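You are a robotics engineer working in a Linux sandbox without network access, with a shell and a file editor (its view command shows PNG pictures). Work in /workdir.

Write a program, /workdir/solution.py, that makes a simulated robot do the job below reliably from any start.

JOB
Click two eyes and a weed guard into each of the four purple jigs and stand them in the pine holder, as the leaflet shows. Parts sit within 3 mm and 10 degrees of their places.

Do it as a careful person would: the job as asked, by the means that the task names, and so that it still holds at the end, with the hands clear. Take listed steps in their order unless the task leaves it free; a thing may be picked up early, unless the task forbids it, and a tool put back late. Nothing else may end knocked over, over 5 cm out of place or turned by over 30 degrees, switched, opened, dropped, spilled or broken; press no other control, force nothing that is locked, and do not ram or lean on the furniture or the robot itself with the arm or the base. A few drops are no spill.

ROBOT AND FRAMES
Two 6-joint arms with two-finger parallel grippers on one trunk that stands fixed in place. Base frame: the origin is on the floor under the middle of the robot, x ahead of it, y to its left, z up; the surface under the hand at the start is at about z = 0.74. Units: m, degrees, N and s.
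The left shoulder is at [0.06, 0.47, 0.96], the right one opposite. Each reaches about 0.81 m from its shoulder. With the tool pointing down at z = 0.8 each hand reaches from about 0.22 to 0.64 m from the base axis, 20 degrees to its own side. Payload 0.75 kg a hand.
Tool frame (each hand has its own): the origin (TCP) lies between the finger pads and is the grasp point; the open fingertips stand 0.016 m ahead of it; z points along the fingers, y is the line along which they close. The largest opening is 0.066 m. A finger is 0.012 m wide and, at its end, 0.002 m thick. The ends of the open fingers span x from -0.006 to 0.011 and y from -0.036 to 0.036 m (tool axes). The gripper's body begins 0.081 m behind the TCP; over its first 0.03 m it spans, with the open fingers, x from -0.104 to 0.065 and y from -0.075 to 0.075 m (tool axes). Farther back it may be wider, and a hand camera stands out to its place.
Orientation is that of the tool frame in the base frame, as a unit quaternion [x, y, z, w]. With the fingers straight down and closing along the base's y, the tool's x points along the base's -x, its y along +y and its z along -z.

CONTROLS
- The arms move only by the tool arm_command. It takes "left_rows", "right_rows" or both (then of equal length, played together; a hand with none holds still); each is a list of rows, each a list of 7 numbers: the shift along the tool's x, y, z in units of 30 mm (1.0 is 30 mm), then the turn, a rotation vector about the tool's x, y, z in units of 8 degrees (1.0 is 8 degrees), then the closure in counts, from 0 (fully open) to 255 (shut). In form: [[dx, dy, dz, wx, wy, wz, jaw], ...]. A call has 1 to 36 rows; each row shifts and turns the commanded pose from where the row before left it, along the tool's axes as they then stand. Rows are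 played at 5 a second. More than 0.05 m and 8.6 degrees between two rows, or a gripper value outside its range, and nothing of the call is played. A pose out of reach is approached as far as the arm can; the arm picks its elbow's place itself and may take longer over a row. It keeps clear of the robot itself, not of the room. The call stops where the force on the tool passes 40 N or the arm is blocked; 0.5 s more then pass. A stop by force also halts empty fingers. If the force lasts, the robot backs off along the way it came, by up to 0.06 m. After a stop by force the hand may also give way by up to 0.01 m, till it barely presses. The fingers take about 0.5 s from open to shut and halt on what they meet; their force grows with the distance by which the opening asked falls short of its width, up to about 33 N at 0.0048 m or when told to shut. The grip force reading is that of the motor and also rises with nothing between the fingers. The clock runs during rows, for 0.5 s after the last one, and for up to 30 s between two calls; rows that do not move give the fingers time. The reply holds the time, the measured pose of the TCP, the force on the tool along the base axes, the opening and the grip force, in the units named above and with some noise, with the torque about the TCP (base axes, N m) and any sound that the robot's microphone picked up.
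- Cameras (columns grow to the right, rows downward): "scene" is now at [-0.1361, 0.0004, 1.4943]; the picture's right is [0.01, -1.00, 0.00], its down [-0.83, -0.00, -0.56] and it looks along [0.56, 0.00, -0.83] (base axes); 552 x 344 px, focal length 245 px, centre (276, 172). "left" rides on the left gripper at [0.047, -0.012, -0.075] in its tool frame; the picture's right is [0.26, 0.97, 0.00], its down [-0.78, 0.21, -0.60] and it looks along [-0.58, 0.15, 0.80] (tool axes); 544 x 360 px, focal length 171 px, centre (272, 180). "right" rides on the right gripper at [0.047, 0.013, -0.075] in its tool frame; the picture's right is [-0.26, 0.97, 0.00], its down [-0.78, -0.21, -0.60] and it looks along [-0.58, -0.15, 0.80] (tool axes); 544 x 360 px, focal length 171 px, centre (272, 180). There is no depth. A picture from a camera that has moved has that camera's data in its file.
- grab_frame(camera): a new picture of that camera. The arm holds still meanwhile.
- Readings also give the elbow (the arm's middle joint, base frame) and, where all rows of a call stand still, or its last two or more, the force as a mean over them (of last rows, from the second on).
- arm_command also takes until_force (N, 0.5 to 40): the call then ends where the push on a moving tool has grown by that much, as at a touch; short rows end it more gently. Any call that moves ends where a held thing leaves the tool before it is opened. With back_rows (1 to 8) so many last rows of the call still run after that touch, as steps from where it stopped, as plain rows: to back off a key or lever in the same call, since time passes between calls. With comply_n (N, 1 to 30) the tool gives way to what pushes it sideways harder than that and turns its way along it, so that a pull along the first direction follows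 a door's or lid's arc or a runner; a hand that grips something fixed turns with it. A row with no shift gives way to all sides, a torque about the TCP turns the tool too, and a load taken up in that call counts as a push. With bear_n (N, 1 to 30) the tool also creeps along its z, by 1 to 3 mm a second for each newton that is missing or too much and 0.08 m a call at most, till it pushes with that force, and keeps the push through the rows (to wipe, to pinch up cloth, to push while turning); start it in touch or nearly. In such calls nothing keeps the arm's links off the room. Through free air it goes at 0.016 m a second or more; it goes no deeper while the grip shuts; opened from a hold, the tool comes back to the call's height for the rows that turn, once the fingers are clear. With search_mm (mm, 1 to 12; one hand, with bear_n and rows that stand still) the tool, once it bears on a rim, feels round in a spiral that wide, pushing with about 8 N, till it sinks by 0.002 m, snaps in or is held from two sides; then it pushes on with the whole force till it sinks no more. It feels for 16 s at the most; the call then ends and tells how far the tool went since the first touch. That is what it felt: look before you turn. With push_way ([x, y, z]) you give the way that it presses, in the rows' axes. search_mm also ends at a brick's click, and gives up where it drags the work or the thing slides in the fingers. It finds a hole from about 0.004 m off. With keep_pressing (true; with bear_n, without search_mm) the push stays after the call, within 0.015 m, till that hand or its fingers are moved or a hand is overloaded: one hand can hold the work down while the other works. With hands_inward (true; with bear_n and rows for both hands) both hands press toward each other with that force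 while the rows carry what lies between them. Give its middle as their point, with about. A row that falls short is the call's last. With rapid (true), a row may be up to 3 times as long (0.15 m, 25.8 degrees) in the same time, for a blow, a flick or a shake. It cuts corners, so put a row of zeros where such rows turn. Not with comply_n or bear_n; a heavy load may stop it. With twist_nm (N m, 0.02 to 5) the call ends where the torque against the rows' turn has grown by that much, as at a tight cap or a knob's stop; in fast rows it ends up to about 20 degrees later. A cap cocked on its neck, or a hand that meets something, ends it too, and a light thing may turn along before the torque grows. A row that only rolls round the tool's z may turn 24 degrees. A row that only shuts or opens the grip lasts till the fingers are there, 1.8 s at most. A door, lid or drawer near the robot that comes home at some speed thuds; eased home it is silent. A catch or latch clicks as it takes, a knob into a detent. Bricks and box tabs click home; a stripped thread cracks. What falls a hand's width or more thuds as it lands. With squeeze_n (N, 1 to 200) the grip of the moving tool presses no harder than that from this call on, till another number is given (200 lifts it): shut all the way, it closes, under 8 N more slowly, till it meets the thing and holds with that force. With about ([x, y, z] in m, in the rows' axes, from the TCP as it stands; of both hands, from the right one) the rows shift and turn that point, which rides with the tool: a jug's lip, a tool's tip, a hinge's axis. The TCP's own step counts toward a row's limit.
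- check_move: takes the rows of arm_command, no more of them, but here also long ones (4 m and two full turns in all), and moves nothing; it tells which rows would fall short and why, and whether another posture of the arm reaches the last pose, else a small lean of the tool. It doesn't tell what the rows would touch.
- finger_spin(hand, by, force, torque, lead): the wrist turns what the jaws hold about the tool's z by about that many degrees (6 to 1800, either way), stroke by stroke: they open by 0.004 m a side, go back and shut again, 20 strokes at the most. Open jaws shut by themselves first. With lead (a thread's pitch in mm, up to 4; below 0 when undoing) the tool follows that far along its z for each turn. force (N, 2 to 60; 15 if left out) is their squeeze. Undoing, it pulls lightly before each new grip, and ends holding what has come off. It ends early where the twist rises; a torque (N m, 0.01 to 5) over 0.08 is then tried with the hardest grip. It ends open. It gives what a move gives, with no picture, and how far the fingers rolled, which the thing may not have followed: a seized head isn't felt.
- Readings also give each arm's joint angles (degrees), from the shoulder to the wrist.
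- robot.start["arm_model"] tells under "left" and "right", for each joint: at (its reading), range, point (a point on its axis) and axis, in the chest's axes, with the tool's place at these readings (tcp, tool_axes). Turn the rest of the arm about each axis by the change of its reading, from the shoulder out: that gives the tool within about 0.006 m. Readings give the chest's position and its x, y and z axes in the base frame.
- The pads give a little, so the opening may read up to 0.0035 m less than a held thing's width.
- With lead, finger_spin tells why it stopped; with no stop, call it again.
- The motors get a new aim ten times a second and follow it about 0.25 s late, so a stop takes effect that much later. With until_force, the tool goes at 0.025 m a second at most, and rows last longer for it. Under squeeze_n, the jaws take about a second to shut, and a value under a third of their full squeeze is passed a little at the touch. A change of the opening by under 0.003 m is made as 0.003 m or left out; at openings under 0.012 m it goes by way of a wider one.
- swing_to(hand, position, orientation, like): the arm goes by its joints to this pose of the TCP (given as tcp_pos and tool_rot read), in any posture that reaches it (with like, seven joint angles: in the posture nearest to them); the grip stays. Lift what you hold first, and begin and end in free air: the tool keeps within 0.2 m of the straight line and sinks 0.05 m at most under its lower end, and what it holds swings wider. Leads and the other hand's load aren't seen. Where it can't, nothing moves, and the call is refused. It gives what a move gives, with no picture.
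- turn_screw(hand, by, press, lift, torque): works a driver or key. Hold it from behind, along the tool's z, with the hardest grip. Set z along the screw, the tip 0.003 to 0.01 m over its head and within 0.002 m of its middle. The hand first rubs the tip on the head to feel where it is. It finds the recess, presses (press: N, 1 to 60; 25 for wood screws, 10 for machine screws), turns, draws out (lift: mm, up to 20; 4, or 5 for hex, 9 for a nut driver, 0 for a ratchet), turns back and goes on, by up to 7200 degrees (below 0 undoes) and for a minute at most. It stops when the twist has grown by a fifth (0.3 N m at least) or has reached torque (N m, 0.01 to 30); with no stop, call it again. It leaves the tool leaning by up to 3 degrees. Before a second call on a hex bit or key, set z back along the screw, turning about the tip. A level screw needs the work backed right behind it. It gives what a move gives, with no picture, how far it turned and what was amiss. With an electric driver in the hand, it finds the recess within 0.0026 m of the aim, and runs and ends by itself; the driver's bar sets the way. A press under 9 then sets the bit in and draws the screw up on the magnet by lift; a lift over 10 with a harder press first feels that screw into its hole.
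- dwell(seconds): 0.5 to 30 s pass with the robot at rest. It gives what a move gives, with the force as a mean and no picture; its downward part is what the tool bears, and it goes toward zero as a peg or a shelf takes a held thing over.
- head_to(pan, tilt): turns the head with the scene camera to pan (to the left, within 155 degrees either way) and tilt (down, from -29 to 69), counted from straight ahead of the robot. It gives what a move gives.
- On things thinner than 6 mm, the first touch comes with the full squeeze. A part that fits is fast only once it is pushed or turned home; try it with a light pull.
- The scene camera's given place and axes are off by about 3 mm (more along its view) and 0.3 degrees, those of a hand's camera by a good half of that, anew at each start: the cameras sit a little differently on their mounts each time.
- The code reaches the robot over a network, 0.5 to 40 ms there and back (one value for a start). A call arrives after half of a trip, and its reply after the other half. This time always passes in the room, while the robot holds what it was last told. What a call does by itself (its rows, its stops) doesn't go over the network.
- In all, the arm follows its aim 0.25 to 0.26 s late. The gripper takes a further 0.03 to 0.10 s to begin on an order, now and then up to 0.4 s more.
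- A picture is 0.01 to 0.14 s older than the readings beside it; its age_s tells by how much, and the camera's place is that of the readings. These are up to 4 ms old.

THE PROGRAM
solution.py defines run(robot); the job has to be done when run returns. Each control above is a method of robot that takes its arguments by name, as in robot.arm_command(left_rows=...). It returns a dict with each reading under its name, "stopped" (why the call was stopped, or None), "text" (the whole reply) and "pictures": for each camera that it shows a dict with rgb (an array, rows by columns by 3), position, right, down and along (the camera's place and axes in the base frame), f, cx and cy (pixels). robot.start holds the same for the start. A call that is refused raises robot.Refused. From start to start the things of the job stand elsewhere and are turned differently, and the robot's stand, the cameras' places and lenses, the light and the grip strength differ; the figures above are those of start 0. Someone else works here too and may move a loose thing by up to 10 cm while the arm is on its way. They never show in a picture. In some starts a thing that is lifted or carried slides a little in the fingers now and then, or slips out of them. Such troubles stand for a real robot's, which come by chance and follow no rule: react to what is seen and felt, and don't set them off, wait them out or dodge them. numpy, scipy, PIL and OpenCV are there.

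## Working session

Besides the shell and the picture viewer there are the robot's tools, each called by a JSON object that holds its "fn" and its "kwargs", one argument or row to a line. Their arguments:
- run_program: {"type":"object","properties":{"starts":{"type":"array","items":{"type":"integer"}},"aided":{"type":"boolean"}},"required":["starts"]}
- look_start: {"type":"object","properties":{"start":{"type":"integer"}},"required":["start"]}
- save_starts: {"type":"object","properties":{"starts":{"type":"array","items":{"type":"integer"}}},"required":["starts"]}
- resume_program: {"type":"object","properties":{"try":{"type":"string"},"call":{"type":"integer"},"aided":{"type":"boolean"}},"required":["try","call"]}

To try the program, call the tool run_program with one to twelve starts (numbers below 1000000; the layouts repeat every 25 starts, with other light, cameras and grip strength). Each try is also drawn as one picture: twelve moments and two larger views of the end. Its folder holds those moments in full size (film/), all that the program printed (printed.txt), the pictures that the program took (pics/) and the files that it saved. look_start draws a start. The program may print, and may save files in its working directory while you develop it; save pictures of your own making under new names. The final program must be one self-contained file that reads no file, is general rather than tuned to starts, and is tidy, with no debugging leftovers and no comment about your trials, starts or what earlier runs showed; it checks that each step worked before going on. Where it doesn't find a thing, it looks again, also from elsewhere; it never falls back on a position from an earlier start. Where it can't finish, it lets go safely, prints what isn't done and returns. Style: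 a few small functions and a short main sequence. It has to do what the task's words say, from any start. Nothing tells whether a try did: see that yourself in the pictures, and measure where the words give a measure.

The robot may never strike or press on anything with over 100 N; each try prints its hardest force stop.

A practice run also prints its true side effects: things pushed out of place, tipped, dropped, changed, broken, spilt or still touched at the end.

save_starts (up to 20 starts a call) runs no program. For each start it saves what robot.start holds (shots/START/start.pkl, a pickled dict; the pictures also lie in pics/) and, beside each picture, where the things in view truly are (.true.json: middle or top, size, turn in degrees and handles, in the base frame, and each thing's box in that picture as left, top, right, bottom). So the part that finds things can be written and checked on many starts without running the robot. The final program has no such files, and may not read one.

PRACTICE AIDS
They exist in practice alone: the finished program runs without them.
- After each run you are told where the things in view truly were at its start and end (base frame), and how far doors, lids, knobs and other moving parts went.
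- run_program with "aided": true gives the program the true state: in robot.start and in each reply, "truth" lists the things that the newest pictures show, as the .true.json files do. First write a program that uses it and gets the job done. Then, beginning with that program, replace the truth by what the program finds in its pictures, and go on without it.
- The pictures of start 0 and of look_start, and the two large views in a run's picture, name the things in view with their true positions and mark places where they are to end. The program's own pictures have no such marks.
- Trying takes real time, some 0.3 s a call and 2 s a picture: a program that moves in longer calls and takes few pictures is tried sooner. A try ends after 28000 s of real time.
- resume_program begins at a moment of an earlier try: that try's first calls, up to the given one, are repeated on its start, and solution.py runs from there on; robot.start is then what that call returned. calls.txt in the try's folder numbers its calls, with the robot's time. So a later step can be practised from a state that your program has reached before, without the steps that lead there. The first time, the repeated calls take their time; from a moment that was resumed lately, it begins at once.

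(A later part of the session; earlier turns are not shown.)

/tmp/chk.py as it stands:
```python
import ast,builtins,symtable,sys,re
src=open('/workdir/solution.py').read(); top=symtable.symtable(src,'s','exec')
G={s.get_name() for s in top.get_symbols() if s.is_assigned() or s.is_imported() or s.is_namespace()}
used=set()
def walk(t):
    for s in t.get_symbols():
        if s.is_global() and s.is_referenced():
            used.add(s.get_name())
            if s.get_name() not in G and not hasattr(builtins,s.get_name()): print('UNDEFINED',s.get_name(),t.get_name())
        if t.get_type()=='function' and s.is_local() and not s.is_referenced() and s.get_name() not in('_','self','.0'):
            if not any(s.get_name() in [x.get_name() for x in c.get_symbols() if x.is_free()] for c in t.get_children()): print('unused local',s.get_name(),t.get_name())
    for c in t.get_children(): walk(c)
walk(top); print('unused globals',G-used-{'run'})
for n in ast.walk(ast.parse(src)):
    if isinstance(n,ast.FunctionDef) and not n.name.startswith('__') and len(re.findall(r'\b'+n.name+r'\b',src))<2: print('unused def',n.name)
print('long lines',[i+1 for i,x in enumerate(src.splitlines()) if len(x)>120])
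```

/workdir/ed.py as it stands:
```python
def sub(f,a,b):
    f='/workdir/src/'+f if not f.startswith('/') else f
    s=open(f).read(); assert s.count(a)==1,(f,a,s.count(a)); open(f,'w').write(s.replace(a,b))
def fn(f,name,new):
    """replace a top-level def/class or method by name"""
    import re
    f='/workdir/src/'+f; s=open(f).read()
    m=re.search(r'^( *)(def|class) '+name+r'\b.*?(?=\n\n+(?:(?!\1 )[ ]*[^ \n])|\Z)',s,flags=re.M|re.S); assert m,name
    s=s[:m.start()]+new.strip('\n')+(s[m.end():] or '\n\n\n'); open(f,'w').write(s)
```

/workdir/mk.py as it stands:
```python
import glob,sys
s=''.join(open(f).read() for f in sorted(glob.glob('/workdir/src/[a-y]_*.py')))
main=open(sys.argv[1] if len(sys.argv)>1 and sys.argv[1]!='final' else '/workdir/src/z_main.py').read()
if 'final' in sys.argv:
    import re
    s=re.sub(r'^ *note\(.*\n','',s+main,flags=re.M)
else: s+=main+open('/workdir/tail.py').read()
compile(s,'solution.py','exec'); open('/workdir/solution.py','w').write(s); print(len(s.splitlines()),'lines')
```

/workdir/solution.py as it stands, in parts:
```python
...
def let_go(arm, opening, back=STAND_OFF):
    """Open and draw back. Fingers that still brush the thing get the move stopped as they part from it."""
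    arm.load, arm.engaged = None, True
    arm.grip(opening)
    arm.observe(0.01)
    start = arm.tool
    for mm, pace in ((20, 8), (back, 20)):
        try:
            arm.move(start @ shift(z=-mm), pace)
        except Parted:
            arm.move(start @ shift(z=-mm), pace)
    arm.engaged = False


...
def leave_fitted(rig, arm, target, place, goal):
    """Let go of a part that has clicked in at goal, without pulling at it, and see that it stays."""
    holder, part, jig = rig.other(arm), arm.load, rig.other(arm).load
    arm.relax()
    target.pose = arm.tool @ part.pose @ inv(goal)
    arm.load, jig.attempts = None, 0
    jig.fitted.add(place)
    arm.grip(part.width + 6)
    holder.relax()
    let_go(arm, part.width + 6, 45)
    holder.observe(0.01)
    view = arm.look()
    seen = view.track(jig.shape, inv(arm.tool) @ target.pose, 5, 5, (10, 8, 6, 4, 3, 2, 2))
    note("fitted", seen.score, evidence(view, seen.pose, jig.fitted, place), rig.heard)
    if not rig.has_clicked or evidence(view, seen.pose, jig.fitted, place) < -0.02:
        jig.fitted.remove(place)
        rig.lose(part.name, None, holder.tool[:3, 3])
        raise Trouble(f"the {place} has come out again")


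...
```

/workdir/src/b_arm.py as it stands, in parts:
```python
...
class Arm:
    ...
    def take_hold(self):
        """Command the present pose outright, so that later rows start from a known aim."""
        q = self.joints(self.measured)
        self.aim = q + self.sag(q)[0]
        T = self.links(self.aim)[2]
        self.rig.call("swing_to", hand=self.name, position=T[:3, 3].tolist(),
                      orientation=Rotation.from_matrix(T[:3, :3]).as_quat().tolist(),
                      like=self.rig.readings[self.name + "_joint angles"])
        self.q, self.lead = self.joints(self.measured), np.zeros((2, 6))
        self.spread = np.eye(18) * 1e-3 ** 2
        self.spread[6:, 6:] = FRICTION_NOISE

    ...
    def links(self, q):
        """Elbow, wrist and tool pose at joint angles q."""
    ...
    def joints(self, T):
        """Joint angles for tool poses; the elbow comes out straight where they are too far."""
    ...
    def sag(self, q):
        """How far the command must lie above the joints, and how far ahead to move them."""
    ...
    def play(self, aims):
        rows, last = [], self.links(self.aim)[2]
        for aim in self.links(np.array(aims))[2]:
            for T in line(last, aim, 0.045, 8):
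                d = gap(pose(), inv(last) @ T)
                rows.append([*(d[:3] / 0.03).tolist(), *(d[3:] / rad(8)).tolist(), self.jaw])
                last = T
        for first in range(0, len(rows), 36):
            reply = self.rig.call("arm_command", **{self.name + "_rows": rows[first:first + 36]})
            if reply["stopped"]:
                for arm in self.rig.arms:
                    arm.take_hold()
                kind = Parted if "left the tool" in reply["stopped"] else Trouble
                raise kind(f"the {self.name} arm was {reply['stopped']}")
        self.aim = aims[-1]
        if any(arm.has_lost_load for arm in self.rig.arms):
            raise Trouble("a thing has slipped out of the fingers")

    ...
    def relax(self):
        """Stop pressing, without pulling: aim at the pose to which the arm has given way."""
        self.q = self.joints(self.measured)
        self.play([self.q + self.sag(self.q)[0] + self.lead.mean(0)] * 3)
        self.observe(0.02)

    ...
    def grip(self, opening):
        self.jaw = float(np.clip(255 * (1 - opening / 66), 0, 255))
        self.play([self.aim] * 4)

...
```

```bash
cd /workdir; cat > /tmp/e3.py <<'EOF'
import sys; sys.path.insert(0,'/workdir')
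from ed import *
sub('b_arm.py','''        q = self.joints(self.measured)
        self.aim = q + self.sag(q)[0]
        T = self.links(self.aim)[2]
''','''        q = self.joints(self.measured)
        aim = q + self.sag(q)[0]
        T = self.links(aim)[2]
''')
sub('b_arm.py','''        self.q, self.lead = self.joints(self.measured), np.zeros((2, 6))
''','''        self.aim, self.q, self.lead = aim, self.joints(self.measured), np.zeros((2, 6))
''')
sub('b_arm.py','''                for arm in self.rig.arms:
                    arm.take_hold()
''','''                self.aim = self.q = self.joints(self.measured)
                for arm in self.rig.arms:
                    with suppress(self.rig.robot.Refused):
                        arm.take_hold()
''')
sub('g_skills.py','''    arm.grip(part.width + 6)
    holder.relax()
''','''    arm.grip(part.width + 6)
    with suppress(Parted):
        holder.relax()
''')
sub('g_skills.py','''    arm.load, arm.engaged = None, True
    arm.grip(opening)
''','''    arm.load, arm.engaged = None, True
    with suppress(Parted):
        arm.grip(opening)
''')
EOF
python /tmp/e3.py; mkdir -p old/src12; cp src/*.py old/src12/; python mk.py final; python /tmp/chk.py | tail -2; awk 'length>120' solution.py; grep -n "note(\|open(\|truth\|pickle\|import " solution.py; sed -n '/^# -* shapes/,/^# -* the workplace/p' solution.py | head -450
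```

```text
1883 lines
unused def run
long lines []
7:from collections import namedtuple
8:from contextlib import suppress
9:from functools import cache
10:from itertools import islice, permutations, product
12:import cv2
13:import numpy as np
14:from numpy.linalg import inv, norm, solve
15:from scipy.spatial.distance import cdist
16:from scipy.spatial.transform import Rotation
# ---------------------------------------------------------------- shapes

# A part is the convex hull of a cloud. Its role: a "solid" is followed by its outline and hides
# what lies behind it, a "mark" is only followed, a "screen" only hides, a "wire" is a thin line.
Part = namedtuple("Part", "cloud tint role")


def lathe(profile, count=28):
    a = np.linspace(0, 2 * np.pi, count, endpoint=False)
    return np.vstack([np.c_[r * np.cos(a), r * np.sin(a), np.full(count, z)]
                      for r, z in profile]) * MM


def slab(x0, x1, y0, y1, heights):
    corners = np.array([[x0, y0], [x1, y0], [x1, y1], [x0, y1]])
    rim = np.linspace(corners, np.roll(corners, -1, 0), 24).reshape(-1, 2)
    return np.vstack([np.insert(rim, 2, z, 1) for z in heights]) * MM


def paving(x0, x1, y0, y1, z):
    """Small balls that lie just under a level face."""
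    xs, ys = (np.linspace(a + 2.5, b - 2.5, int((b - a) / 4)) for a, b in ((x0, x1), (y0, y1)))
    return np.array([[x, y, z - 2.5, 2.5] for x in xs for y in ys])


def placed(T, parts, role=None):
    return [Part(apply(T, p.cloud), p.tint, role or p.role) for p in parts
            if role is None or p.role in ("solid", "screen")]


FINGER = np.array([[13.7, 12.8, -10], [8.7, 0.3, 16.2], [-1.3, -0.1, 15.3], [-10.3, 2.4, -10]])
PAD_X, FINGERTIP = 3.7, 15.8
GRIP_POINT = np.array([PAD_X, 0, 10]) * MM


def fingers(opening):
    near, tip_near, tip_far, far = FINGER
    heel = tip_far + 2.6 * (far - tip_far)
    blade = [tip_near, tip_far, tip_near + 2.6 * (near - tip_near), heel, heel + [0, 50, 0]]
    root = [[17, 6, -30], [17, 40, -30], [20, 40, -60], [-15, 40, -90], [-20, 4, -90], heel]
    return [Part((np.array(cloud) + [0, opening / 2, 0]) * [1, side, 1] * MM, "dark", "screen")
            for cloud in (blade, root) for side in (-1, 1)]


# Eyes and guards have their origin at the root of the stem, which points down their z axis.
STEM = 6
EYE = [Part(lathe([(6.25, 0), (6.4, 3.1), (3.03, 4.86)]), "gold", "solid"),
       Part(lathe([(3.03, 4.86), (1.8, 5.3)]), "hole", "mark")]
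GUARD = [Part(lathe([(3.04, 0), (3.04, 2.2)], 16), "dark", "solid"),
         Part(lathe([(2.35, 2.2), (3.15, 48)], 12), "dark", "solid")]
STEM_CLOUD = lathe([(1.85, 0), (1.85, 1 - STEM), (1.15, -STEM)], 12)
LOOSE = {"eye": EYE + [Part(STEM_CLOUD, "steel", "solid")], "guard": GUARD + [Part(STEM_CLOUD, "dark", "solid")]}
END_FOR_END = {"eye": shift(z=3) @ spin(Y, 180), "guard": shift(z=42) @ spin(Y, 180)}

# A jig has its origin between the eyes, x toward the hook and z up when it stands.
SEATS = {"left eye": shift(y=9.4) @ facing(Y, -X),
         "right eye": shift(y=-9.4) @ facing(-Y, -X),
         "guard": shift(13.6, 0, 10.1) @ spin(Y, 50)}
EYES = ("left eye", "right eye")
JIG_BALLS = np.array([[-6, 0, 0, 15], [8, 0, 0, 15], [28, 0, -3, 6], [42, 0, -3, 4],
                      [56, 0, -3, 4], [70, 0, -3, 4], [81, 0, 2, 4], [86, 0, 11, 4],
                      [81, 0, 20, 4], [70, 0, 25, 4], [59, 0, 25, 4]])
EYE_BALLS = np.array([[0, 0, 0, 7]])
GUARD_BALLS = np.array([[0, 0, z, 5] for z in (8, 20, 32, 44)])
DONE_BALLS = np.vstack([JIG_BALLS, balls(SEATS["guard"], GUARD_BALLS) / MM])


def bare_jig():
    t = np.linspace(0, 2 * np.pi, 48, endpoint=False)[:, None]
    y = np.linspace(-9.4, 9.4, 11) + 0 * t
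    c, s = np.sqrt(1 - (y / 12.71) ** 2) * [np.cos(t), np.sin(t)]
    head = np.stack([0.69 + 18.07 * c, y, np.maximum(12.28 * s * (1 + 0.09 * c) - 0.84, -10.98)], -1)
    axis = shift(z=-2.91) @ spin(Y, 90)
    bend = np.linspace(0, np.pi, 20)
    hook = np.c_[np.r_[np.linspace(38, 69, 13), 71.9 + 13.95 * np.sin(bend), 69, 66.5, 64],
                 np.zeros(36),
                 np.r_[np.full(13, -2.91), 11.04 - 13.95 * np.cos(bend), 25, 25, 25]]
    return [Part(head.reshape(-1, 3) * MM, "purple", "solid"),
            Part(apply(axis, lathe([(3.32, 14), (3.32, 27.45)], 16)), "purple", "solid"),
            Part(apply(axis, lathe([(3.59, 27.45), (1.73, 35.71)], 16)), "purple", "solid"),
            Part(hook * MM, "dark", "wire"),
            Part(apply(shift(-12.39, 0, 10.97) @ spin(X, 90), lathe([(2.82, 0)], 14)), "dark", "wire")]


def jig_shape(fitted):
    parts = bare_jig()
    for name, seat in SEATS.items():
        socket = [Part(lathe([(2.5, -1.3) if name == "guard" else (2.07, 0)], 20), "hole", "mark")]
        parts += placed(seat, socket if name not in fitted else GUARD if name == "guard" else EYE)
    return parts


def shape_of(name, fitted):
    if name == "jig":
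        return jig_shape(fitted)
    return EYE + [Part(STEM_CLOUD, "steel", "screen")] if name == "eye" else LOOSE[name]


# The parts board has its origin amid the eyes, at the height of the rails' tops.
BOARD_HEIGHT = 0.764
SPOTS = {"eye": [shift(x, y) for y in (60, 20, -20, -60) for x in (-27.5, 27.5)],
         "guard": [shift(97.5, y) for y in (66, 22, -22, -66)]}
BOARD_FACES = np.vstack([paving(-72.5, 147.5, -99.7, 99.7, -12.4),
                         *(paving(x - 4, x + 4, -76, 76, 0) for x in (-27.5, 27.5, 97.5))])


def board_shape(stock):
    parts = [Part(slab(-72.5, 147.5, -99.7, 99.7, (-24, -12.4)), "wood", "mark")]
    for name, shape in (("eye", EYE), ("guard", GUARD)):
        for k, spot in enumerate(SPOTS[name]):
            parts += placed(spot, shape if k in stock[name] else [Part(lathe([(2.1, 0)], 12), "hole", "mark")])
    return parts


# The holder has its origin in the middle of its top. BERTHS are the poses of jigs standing in it.
HOLDER_HEIGHT = 0.764
PITCH = 70
POCKETS = [PITCH * k for k in (-1.5, -0.5, 0.5, 1.5)]
BERTHS = [shift(x, -27.9, 7) @ spin(Z, 90) for x in POCKETS]
HOLDER_FACES = np.vstack([paving(-145, 145, -57.5, 57.5, z) for z in (0, -12)])
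PIN_BALLS = np.array([[x + side, 26, 4, 4] for x in POCKETS for side in (-4.6, 4.6)])


def holder_shape():
    parts = [Part(slab(-145, 145, -57.5, 57.5, (-24, 0)), "wood", "mark")]
    for x in POCKETS:
        rim = np.vstack([slab(x - 11, x + 11, -42.7, -11.7, [0]),
                         slab(x - 9, x + 9, -44.7, -9.7, [0])])
        parts.append(Part(rim, "hole", "mark"))
        pin = [Part(lathe([(1.93, 0), (1.93, 5.7), (1, 7.7)], 12), "hole", "solid")]
        parts += placed(shift(x - 4.6, 26), pin) + placed(shift(x + 4.6, 26), pin)
    return parts


HOLDER = holder_shape()


# ---------------------------------------------------------------- vision

Edges = namedtuple("Edges", "points pixels normals tints")
Sighting = namedtuple("Sighting", "pose score")
WIDE = 14, 10, 7, 5, 3, 2, 2


def clearest(sightings):
    return max(sightings, key=lambda seen: seen.score)


def unless_better(seen, others):
    """This sighting, unless one of the others is clearly better."""
    other = clearest(others)
    return other if other.score > seen.score + 0.1 else seen


def sample(image, uv):
    uv = np.asarray(uv, np.float32)
    return cv2.remap(image, uv[..., 0], uv[..., 1], cv2.INTER_CUBIC, borderMode=cv2.BORDER_REPLICATE)


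def camera_pose(picture):
    return pose(picture["position"]) @ facing(np.array(picture["along"]), np.array(picture["right"]))


def outward(sides):
    return unit(sides[:, ::-1] * [1, -1])


class View:
    """A picture, with the camera's pose in the frame in which things are to be found."""

    def __init__(self, picture, mount, screens=()):
        self.mount, self.focal = mount, picture["f"]
        self.centre = np.array([picture["cx"], picture["cy"]]) - 0.5
        self.rgb = cv2.GaussianBlur(picture["rgb"].astype(np.float32), (0, 0), 0.6)
        self.size = np.array(self.rgb.shape[1::-1])
        r, g, b = np.moveaxis(self.rgb, 2, 0)
        self.tints = {"dark": -(r + g + b) / 3, "hole": -r, "gold": g - 1.5 * b, "steel": b,
                      "purple": b + 0.3 * r - 1.4 * g, "wood": r - 1.1 * b}
        self.screens = [self.silhouette(part) for part in screens]

    def rays(self, points):
        return (points - self.mount[:3, 3]) @ self.mount[:3, :3]

    def project(self, rays):
        return rays[..., :2] / np.maximum(rays[..., 2:], 0.004) * self.focal + self.centre

    def pixels(self, points):
        return self.project(self.rays(points))

    def inside(self, uv, margin=3):
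        return ((uv > margin) & (uv < self.size - 1 - margin)).all(-1)

    def crosses(self, sight, table, margin):
        """Which of some balls a line of sight passes within a margin of millimetres."""
        return norm(np.cross(table[:, :3] - self.mount[:3, 3], sight), axis=1) < table[:, 3] + margin * MM

    def silhouette(self, part):
        """A part's outline as corners and their pixels, a plane through it, and its tint."""
        rays = self.rays(part.cloud)
        uv = self.project(rays)
        order = cv2.convexHull(uv.astype(np.float32), returnPoints=False)[:, 0]
        nearness = 1 / np.maximum(rays[:, 2], 0.004)
        plane = np.linalg.lstsq(np.insert(uv, 2, 1, 1), nearness, rcond=None)[0]
        return part.cloud[order], uv[order], plane, part.tint

    def shades(self, parts, T):
        """The brightness of the pixels that lie well inside a thing's outline."""
        mask = np.zeros(self.rgb.shape[:2], np.uint8)
        for part in placed(T, parts):
            cv2.fillConvexPoly(mask, np.rint(16 * self.silhouette(part)[1]).astype(np.int32), 1, shift=4)
        return self.rgb[cv2.erode(mask, np.ones((3, 3))) > 0].max(1)

    def unhidden(self):
        """A mask of the pixels that are well clear of the screens."""
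        mask = np.ones(self.rgb.shape[:2], np.float32)
        for screen in self.screens:
            cv2.fillConvexPoly(mask, screen[1].astype(np.int32), 0)
        return cv2.erode(np.pad(mask[1:-1, 1:-1], 1), np.ones((7, 7)))

    def outline(self, part):
        """Points about 2.5 pixels apart along a part's outline, and the outward normals."""
        if part.role == "wire":
            ends = part.cloud
            return (ends[1:] + ends[:-1]) / 2, outward(np.diff(self.pixels(ends), axis=0))
        cloud = part.cloud[self.inside(self.pixels(part.cloud), -400) & (self.rays(part.cloud)[:, 2] > 0.01)]
        if len(cloud) < 3:
            return np.zeros((0, 3)), np.zeros((0, 2))
        corners, uv = self.silhouette(part._replace(cloud=cloud))[:2]
        sides = np.roll(uv, -1, 0) - uv
        ends = np.r_[0, np.cumsum(norm(sides, axis=1))]
        count = int(np.clip(ends[-1] / 2.5, 8, 140))
        index = np.interp((np.arange(count) + 0.5) / count * ends[-1], ends, np.arange(len(ends)))
        k = np.minimum(index.astype(int), len(uv) - 1)
        points = corners[k] + (index - k)[:, None] * (np.roll(corners, -1, 0) - corners)[k]
        return points, outward(sides[k])

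    def edges(self, parts, T, hiding=True):
        """The points of the parts' outlines that this view should show with the thing at T."""
        parts = placed(T, parts)
        found = [(k, *self.outline(part)) for k, part in enumerate(parts) if part.role != "screen"]
        owner = np.concatenate([np.full(len(points), k) for k, points, _ in found])
        points, normals = (np.vstack([f[i] for f in found]) for i in (1, 2))
        tints = np.array([part.tint for part in parts])[owner]
        uv, nearness = self.pixels(points), 1 / np.maximum(self.rays(points)[:, 2], 0.004)
        shown = self.inside(uv)
        screens = [(k, self.silhouette(part)) for k, part in enumerate(parts)
                   if part.role in ("solid", "screen")]
        for k, (_, polygon, plane, tint) in screens + [(-1, s) for s in self.screens if hiding]:
            out = outward(np.roll(polygon, -1, 0) - polygon)
            beside = (np.array([uv, uv + 2 * normals]) @ out.T - (polygon * out).sum(1)).max(-1)
            behind = (beside[0] < 2.2) & (nearness < uv @ plane[:2] + plane[2])
            shown &= (owner == k) | ~np.where(tints == tint, beside.min(0) < 0.3, behind)
        wires = np.array([part.role == "wire" for part in parts])[owner]
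        return Edges(points[shown], uv[shown], normals[shown], np.where(wires, "wire", tints)[shown])

    def measure(self, edges, reach):
        """How far along its normal each edge shows in the picture, and how strongly."""
        t = np.arange(-reach - 2, reach + 2.01, 0.25)
        response = np.zeros((len(edges.points), len(t) - 16))
        for tint in set(edges.tints):
            mine = edges.tints == tint
            across = edges.pixels[mine, None] + edges.normals[mine, None] * t[:, None]
            p = sample(self.tints["dark" if tint == "wire" else tint], across)
            response[mine] = (p[:, 8:-8] - np.maximum(p[:, :-16], p[:, 16:]) if tint == "wire"
                              else p[:, 4:-12] - p[:, 12:-4])
        peak = response.argmax(1)
        k = np.clip(peak, 1, response.shape[1] - 2)
        a, b, c = (response[np.arange(len(k)), k + i] for i in (-1, 0, 1))
        return t[k + 8] + 0.25 * np.clip((a - c) / (2 * (a - 2 * b + c) - 1e-9), -1, 1), b * (k == peak)

    def slopes(self, edges):
        """How far each edge moves along its normal when its point moves along x, y and z."""
        moved = self.pixels(edges.points + 1e-5 * np.eye(3)[:, None]) - edges.pixels
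        return (moved * edges.normals).sum(-1).T / 1e-5

    def hits(self, parts, T):
        """For each point of the outline, whether it shows where it should."""
        offset, strength = self.measure(self.edges(parts, T), 2)
        return (np.abs(offset) < 0.9) & (strength > 8)

    def score(self, parts, T):
        hits = self.hits(parts, T)
        return hits.sum() / (len(hits) + 5)

    def track(self, parts, T, mm, degrees, reaches=(5, 4, 3, 2, 2), prior=None):
        """Fit a pose to the edges near T; it is known beforehand to about mm and degrees."""
        prior = T if prior is None else prior
        trust = np.diag(np.r_[np.ones(3) * mm * MM, np.ones(3) * rad(degrees)] ** -2.0)
        for reach in reaches:
            edges = self.edges(parts, T)
            offset, strength = self.measure(edges, reach)
            G = self.slopes(edges)
            J, d = np.hstack([G, np.cross(edges.points - T[:3, 3], G)]), np.zeros(6)
            for width in np.array([0.75, 0.5, 0.25]) * reach:
                w = 6 * np.clip(strength / 6 - 1, 0, 1) / (1 + ((offset - J @ d) / width) ** 2) ** 2
                d = solve(J.T @ (J * w[:, None]) + trust, J.T @ (w * offset) + trust @ gap(T, prior))
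            T = step(T, d)
        return Sighting(T, self.score(parts, T))

    def regain(self, parts, T, pivot):
        """Look more widely for a thing that may have turned about a point."""
        turns = [pose(pivot) @ spin(axis, degrees) @ pose(-pivot)
                 for axis in (X, Y, Z) for degrees in (-22, -10, 10, 22)]
        return clearest(self.track(parts, guess, 3, 6, (10, 8, 6, 4, 3, 2, 2)) for guess in [T, *(turns @ T)])

    def search(self, parts, guesses):
        """Find a thing from rough guesses; the search widens if it does not show clearly."""
        seen = self.sweep(parts, guesses, 14)
        if seen.score < 0.8:
            seen = unless_better(seen, [self.sweep(parts, guesses, 24)])
            seen = unless_better(seen, [self.track(parts, seen.pose @ spin(axis, degrees), 20, 6, WIDE)
                                        for axis in (X, Y, Z) for degrees in (-7, 7)])
        return seen

    def sweep(self, parts, guesses, degrees):
        """The best fit from guesses that may be off by so many degrees as the camera sees it."""
        grid = rad(np.arange(-degrees, degrees + 0.1, 0.7))
        tilts = Rotation.from_rotvec([[a, b, 0] for a in grid for b in grid]).as_matrix()
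        falls = {name: -np.stack(np.gradient(cv2.GaussianBlur(image, (0, 0), 1.6))[::-1], -1)
                 * self.unhidden()[..., None] for name, image in self.tints.items()}
        found = []
        for guess in guesses:
            edges, votes = self.edges(parts, guess, hiding=False), np.zeros(len(tilts))
            for tint in set(edges.tints) - {"wire"}:
                mine = edges.tints == tint
                uv = self.project(self.rays(edges.points[mine]) @ tilts.transpose(0, 2, 1))
                fall = (sample(falls[tint], uv) * edges.normals[mine]).sum(-1)
                votes += np.clip(fall / 12, 0, 1).sum(1)
            best = votes.argmax()
            T = self.mount @ pose(axes=tilts[best]) @ inv(self.mount) @ guess
            found.append((votes[best] / (len(edges.points) + 5), T, guess))
        found.sort(key=lambda f: -f[0])
        return clearest(self.track(parts, T, 20, 6, (8, 6, 5, 4, 3, 2, 2), guess) for _, T, guess in found[:6])


def specks(view, name):
    """Sight lines to the gold or black specks that are not on a jig, and how plain each one is."""
    r, g, b = np.moveaxis(view.rgb + 15, 2, 0)
    free = view.unhidden() * (cv2.dilate((b + 0.3 * r) / g, np.ones((15, 15))) < 1.75)
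    shade = np.log(g / b if name == "eye" else 1 / g)
    contrast = cv2.morphologyEx(shade, cv2.MORPH_TOPHAT, np.ones((23, 23)))
    mass = np.clip(contrast - 0.15, 0, 1) * np.clip(shade - np.percentile(shade[:150], 30) - 0.2, 0, 0.6) * free
    blur, least = (4, 0.015) if name == "eye" else (10, 0.03)
    mass = cv2.GaussianBlur(mass, (0, 0), blur)
    v, u = np.nonzero((mass == cv2.dilate(mass, np.ones((15, 15)))) & (mass > least))
    return zip(unit(np.insert(np.c_[u, v] - view.centre, 2, view.focal, 1) @ view.mount[:3, :3].T), mass[v, u])


def calibrate(picture, tool, opening):
    """The hand camera's pose on the tool, refined by where it sees the fingers' edges."""
    view = View(picture, inv(tool) @ camera_pose(picture))
    stretches = np.linspace(-0.1, 0.92, 14), np.linspace(0.25, 0.75, 5), np.linspace(0.1, 1.6, 14)
    points, ways = [], []
    for side in (-1, 1):
        corners = (FINGER + [0, opening / 2, 0]) * [1, side, 1] * MM
        for a, b, t in zip(corners, corners[1:], stretches):
            points += list(a + t[:, None] * (b - a))
            ways += [side * 1e-4 * unit(a - b)] * len(t)
    points = np.array(points)
    for reach in (9, 7, 5, 3, 2, 2):
        uv = view.pixels(points)
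        edges = Edges(points, uv, outward(view.pixels(points + ways) - uv), np.full(len(uv), "dark"))
        offset, strength = view.measure(edges, reach)
        offset, J = offset + 0.2, -view.slopes(edges)
        w = 16 * (strength > 10) / (1 + (5 * offset / reach) ** 2)
        view.mount[:3, 3] += solve(J.T @ (J * w[:, None]) + np.eye(3) / 0.002 ** 2, J.T @ (w * offset))
    return view.mount


# ---------------------------------------------------------------- the table from above

TABLE, CELL = 0.74, 4
GRID = np.stack(np.meshgrid(np.arange(200, 850, CELL), np.arange(-650, 700, CELL), indexing="ij"), -1) * MM
# Plans are boxes (x0, x1, y0, y1) with a weight for finding pine there; later ones cover earlier.
HOLDER_PLAN = ([(-162, 162, -74, 74, -1), (-145, 145, -57, 57, 1)]
               + [(x - 11, x + 11, -44, -10, -3) for x in POCKETS])
BOARD_PLAN = [(-88, 163, -116, 116, -1), (-72, 147, -100, 100, 1), (-68, -52, -55, 55, -3)]


def top_view(view, height):
    """The colours over GRID at this height, as multiples of the table's grey."""
    top = sample(view.rgb, view.pixels(np.insert(GRID, 2, height, -1))) + 1
    middle = top[(np.abs(GRID - [0.5, 0]) < [0.15, 0.45]).all(-1)]
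    chroma = np.ptp(middle, axis=1) / middle.sum(1)
    return np.moveaxis(top / np.median(middle[chroma < np.percentile(chroma, 40)], 0), 2, 0)


def match_plan(view, plan, height):
    """Where on the table a pine thing with this plan lies."""
    r, g, b = top_view(view, height)
    pine = np.prod(np.clip([12 * (g - b) / (r + g + b), 10 * (g / r - 0.7), 4 * (r - 0.85)], 0, 1), 0)
    cells = np.stack(np.mgrid[-52:53, -52:53], -1) * CELL
    best = Sighting(None, -np.inf)
    for yaw in range(0, 360, 2):
        x, y = np.moveaxis(cells @ turn(Z, rad(yaw))[:2, :2], 2, 0)
        weights = np.zeros(x.shape, np.float32)
        for x0, x1, y0, y1, weight in plan:
            weights[(x > x0) & (x < x1) & (y > y0) & (y < y1)] = weight
        fit = cv2.filter2D(pine, -1, weights, borderType=cv2.BORDER_CONSTANT) / (weights > 0).sum()
        if fit.max() > best.score:
            place = GRID.reshape(-1, 2)[fit.argmax()]
            best = Sighting(pose([*place, height]) @ spin(Z, yaw), fit.max())
    return best


def purple_spots(view, height):
    """The places of the jigs' heads."""
    r, g, b = top_view(view, height)
    purple = cv2.GaussianBlur(b + 0.3 * r - 1.3 * g, (0, 0), 1.5)
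    peaks = (purple == cv2.dilate(purple, np.ones((9, 9)))) & (purple > max(0.15, 0.45 * purple.max()))
    return [np.r_[place, height] for place in GRID[peaks]]


def novelty(before, now, name):
    """How far each cell of GRID has turned gold or black between two top views, against the noise."""
    old, new = (np.log((g + 0.3) / (b + 0.3) if name == "eye" else 2 / (g + 0.3)) for _, g, b in (before, now))
    change = cv2.GaussianBlur(np.minimum(new - old, new + 0.03), (0, 0), 1 if name == "eye" else 2)
    return np.maximum(change, 0) / (np.percentile(np.abs(change), 80) + 1e-4)


def bare_table(view):
    """For each cell of GRID, how far around it the table is bare. Small grey patches are not table."""
    top = top_view(view, TABLE)
    grey = cv2.GaussianBlur(top.mean(0), (0, 0), 0.8)
    even = (np.ptp(top, axis=0) < 0.14 * grey) & (np.hypot(*np.gradient(grey)) < 0.06) & (np.abs(grey - 1) < 0.4)
    bare = cv2.distanceTransform(np.pad(even[1:-1, 1:-1], 1).astype(np.uint8), cv2.DIST_L2, 5) * CELL * MM
    _, patch, sizes, _ = cv2.connectedComponentsWithStats((bare > 0.012).astype(np.uint8))
    return bare * ((patch > 0) & (sizes[patch, cv2.CC_STAT_AREA] * CELL ** 2 > 170 ** 2))


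# ---------------------------------------------------------------- the workplace
```

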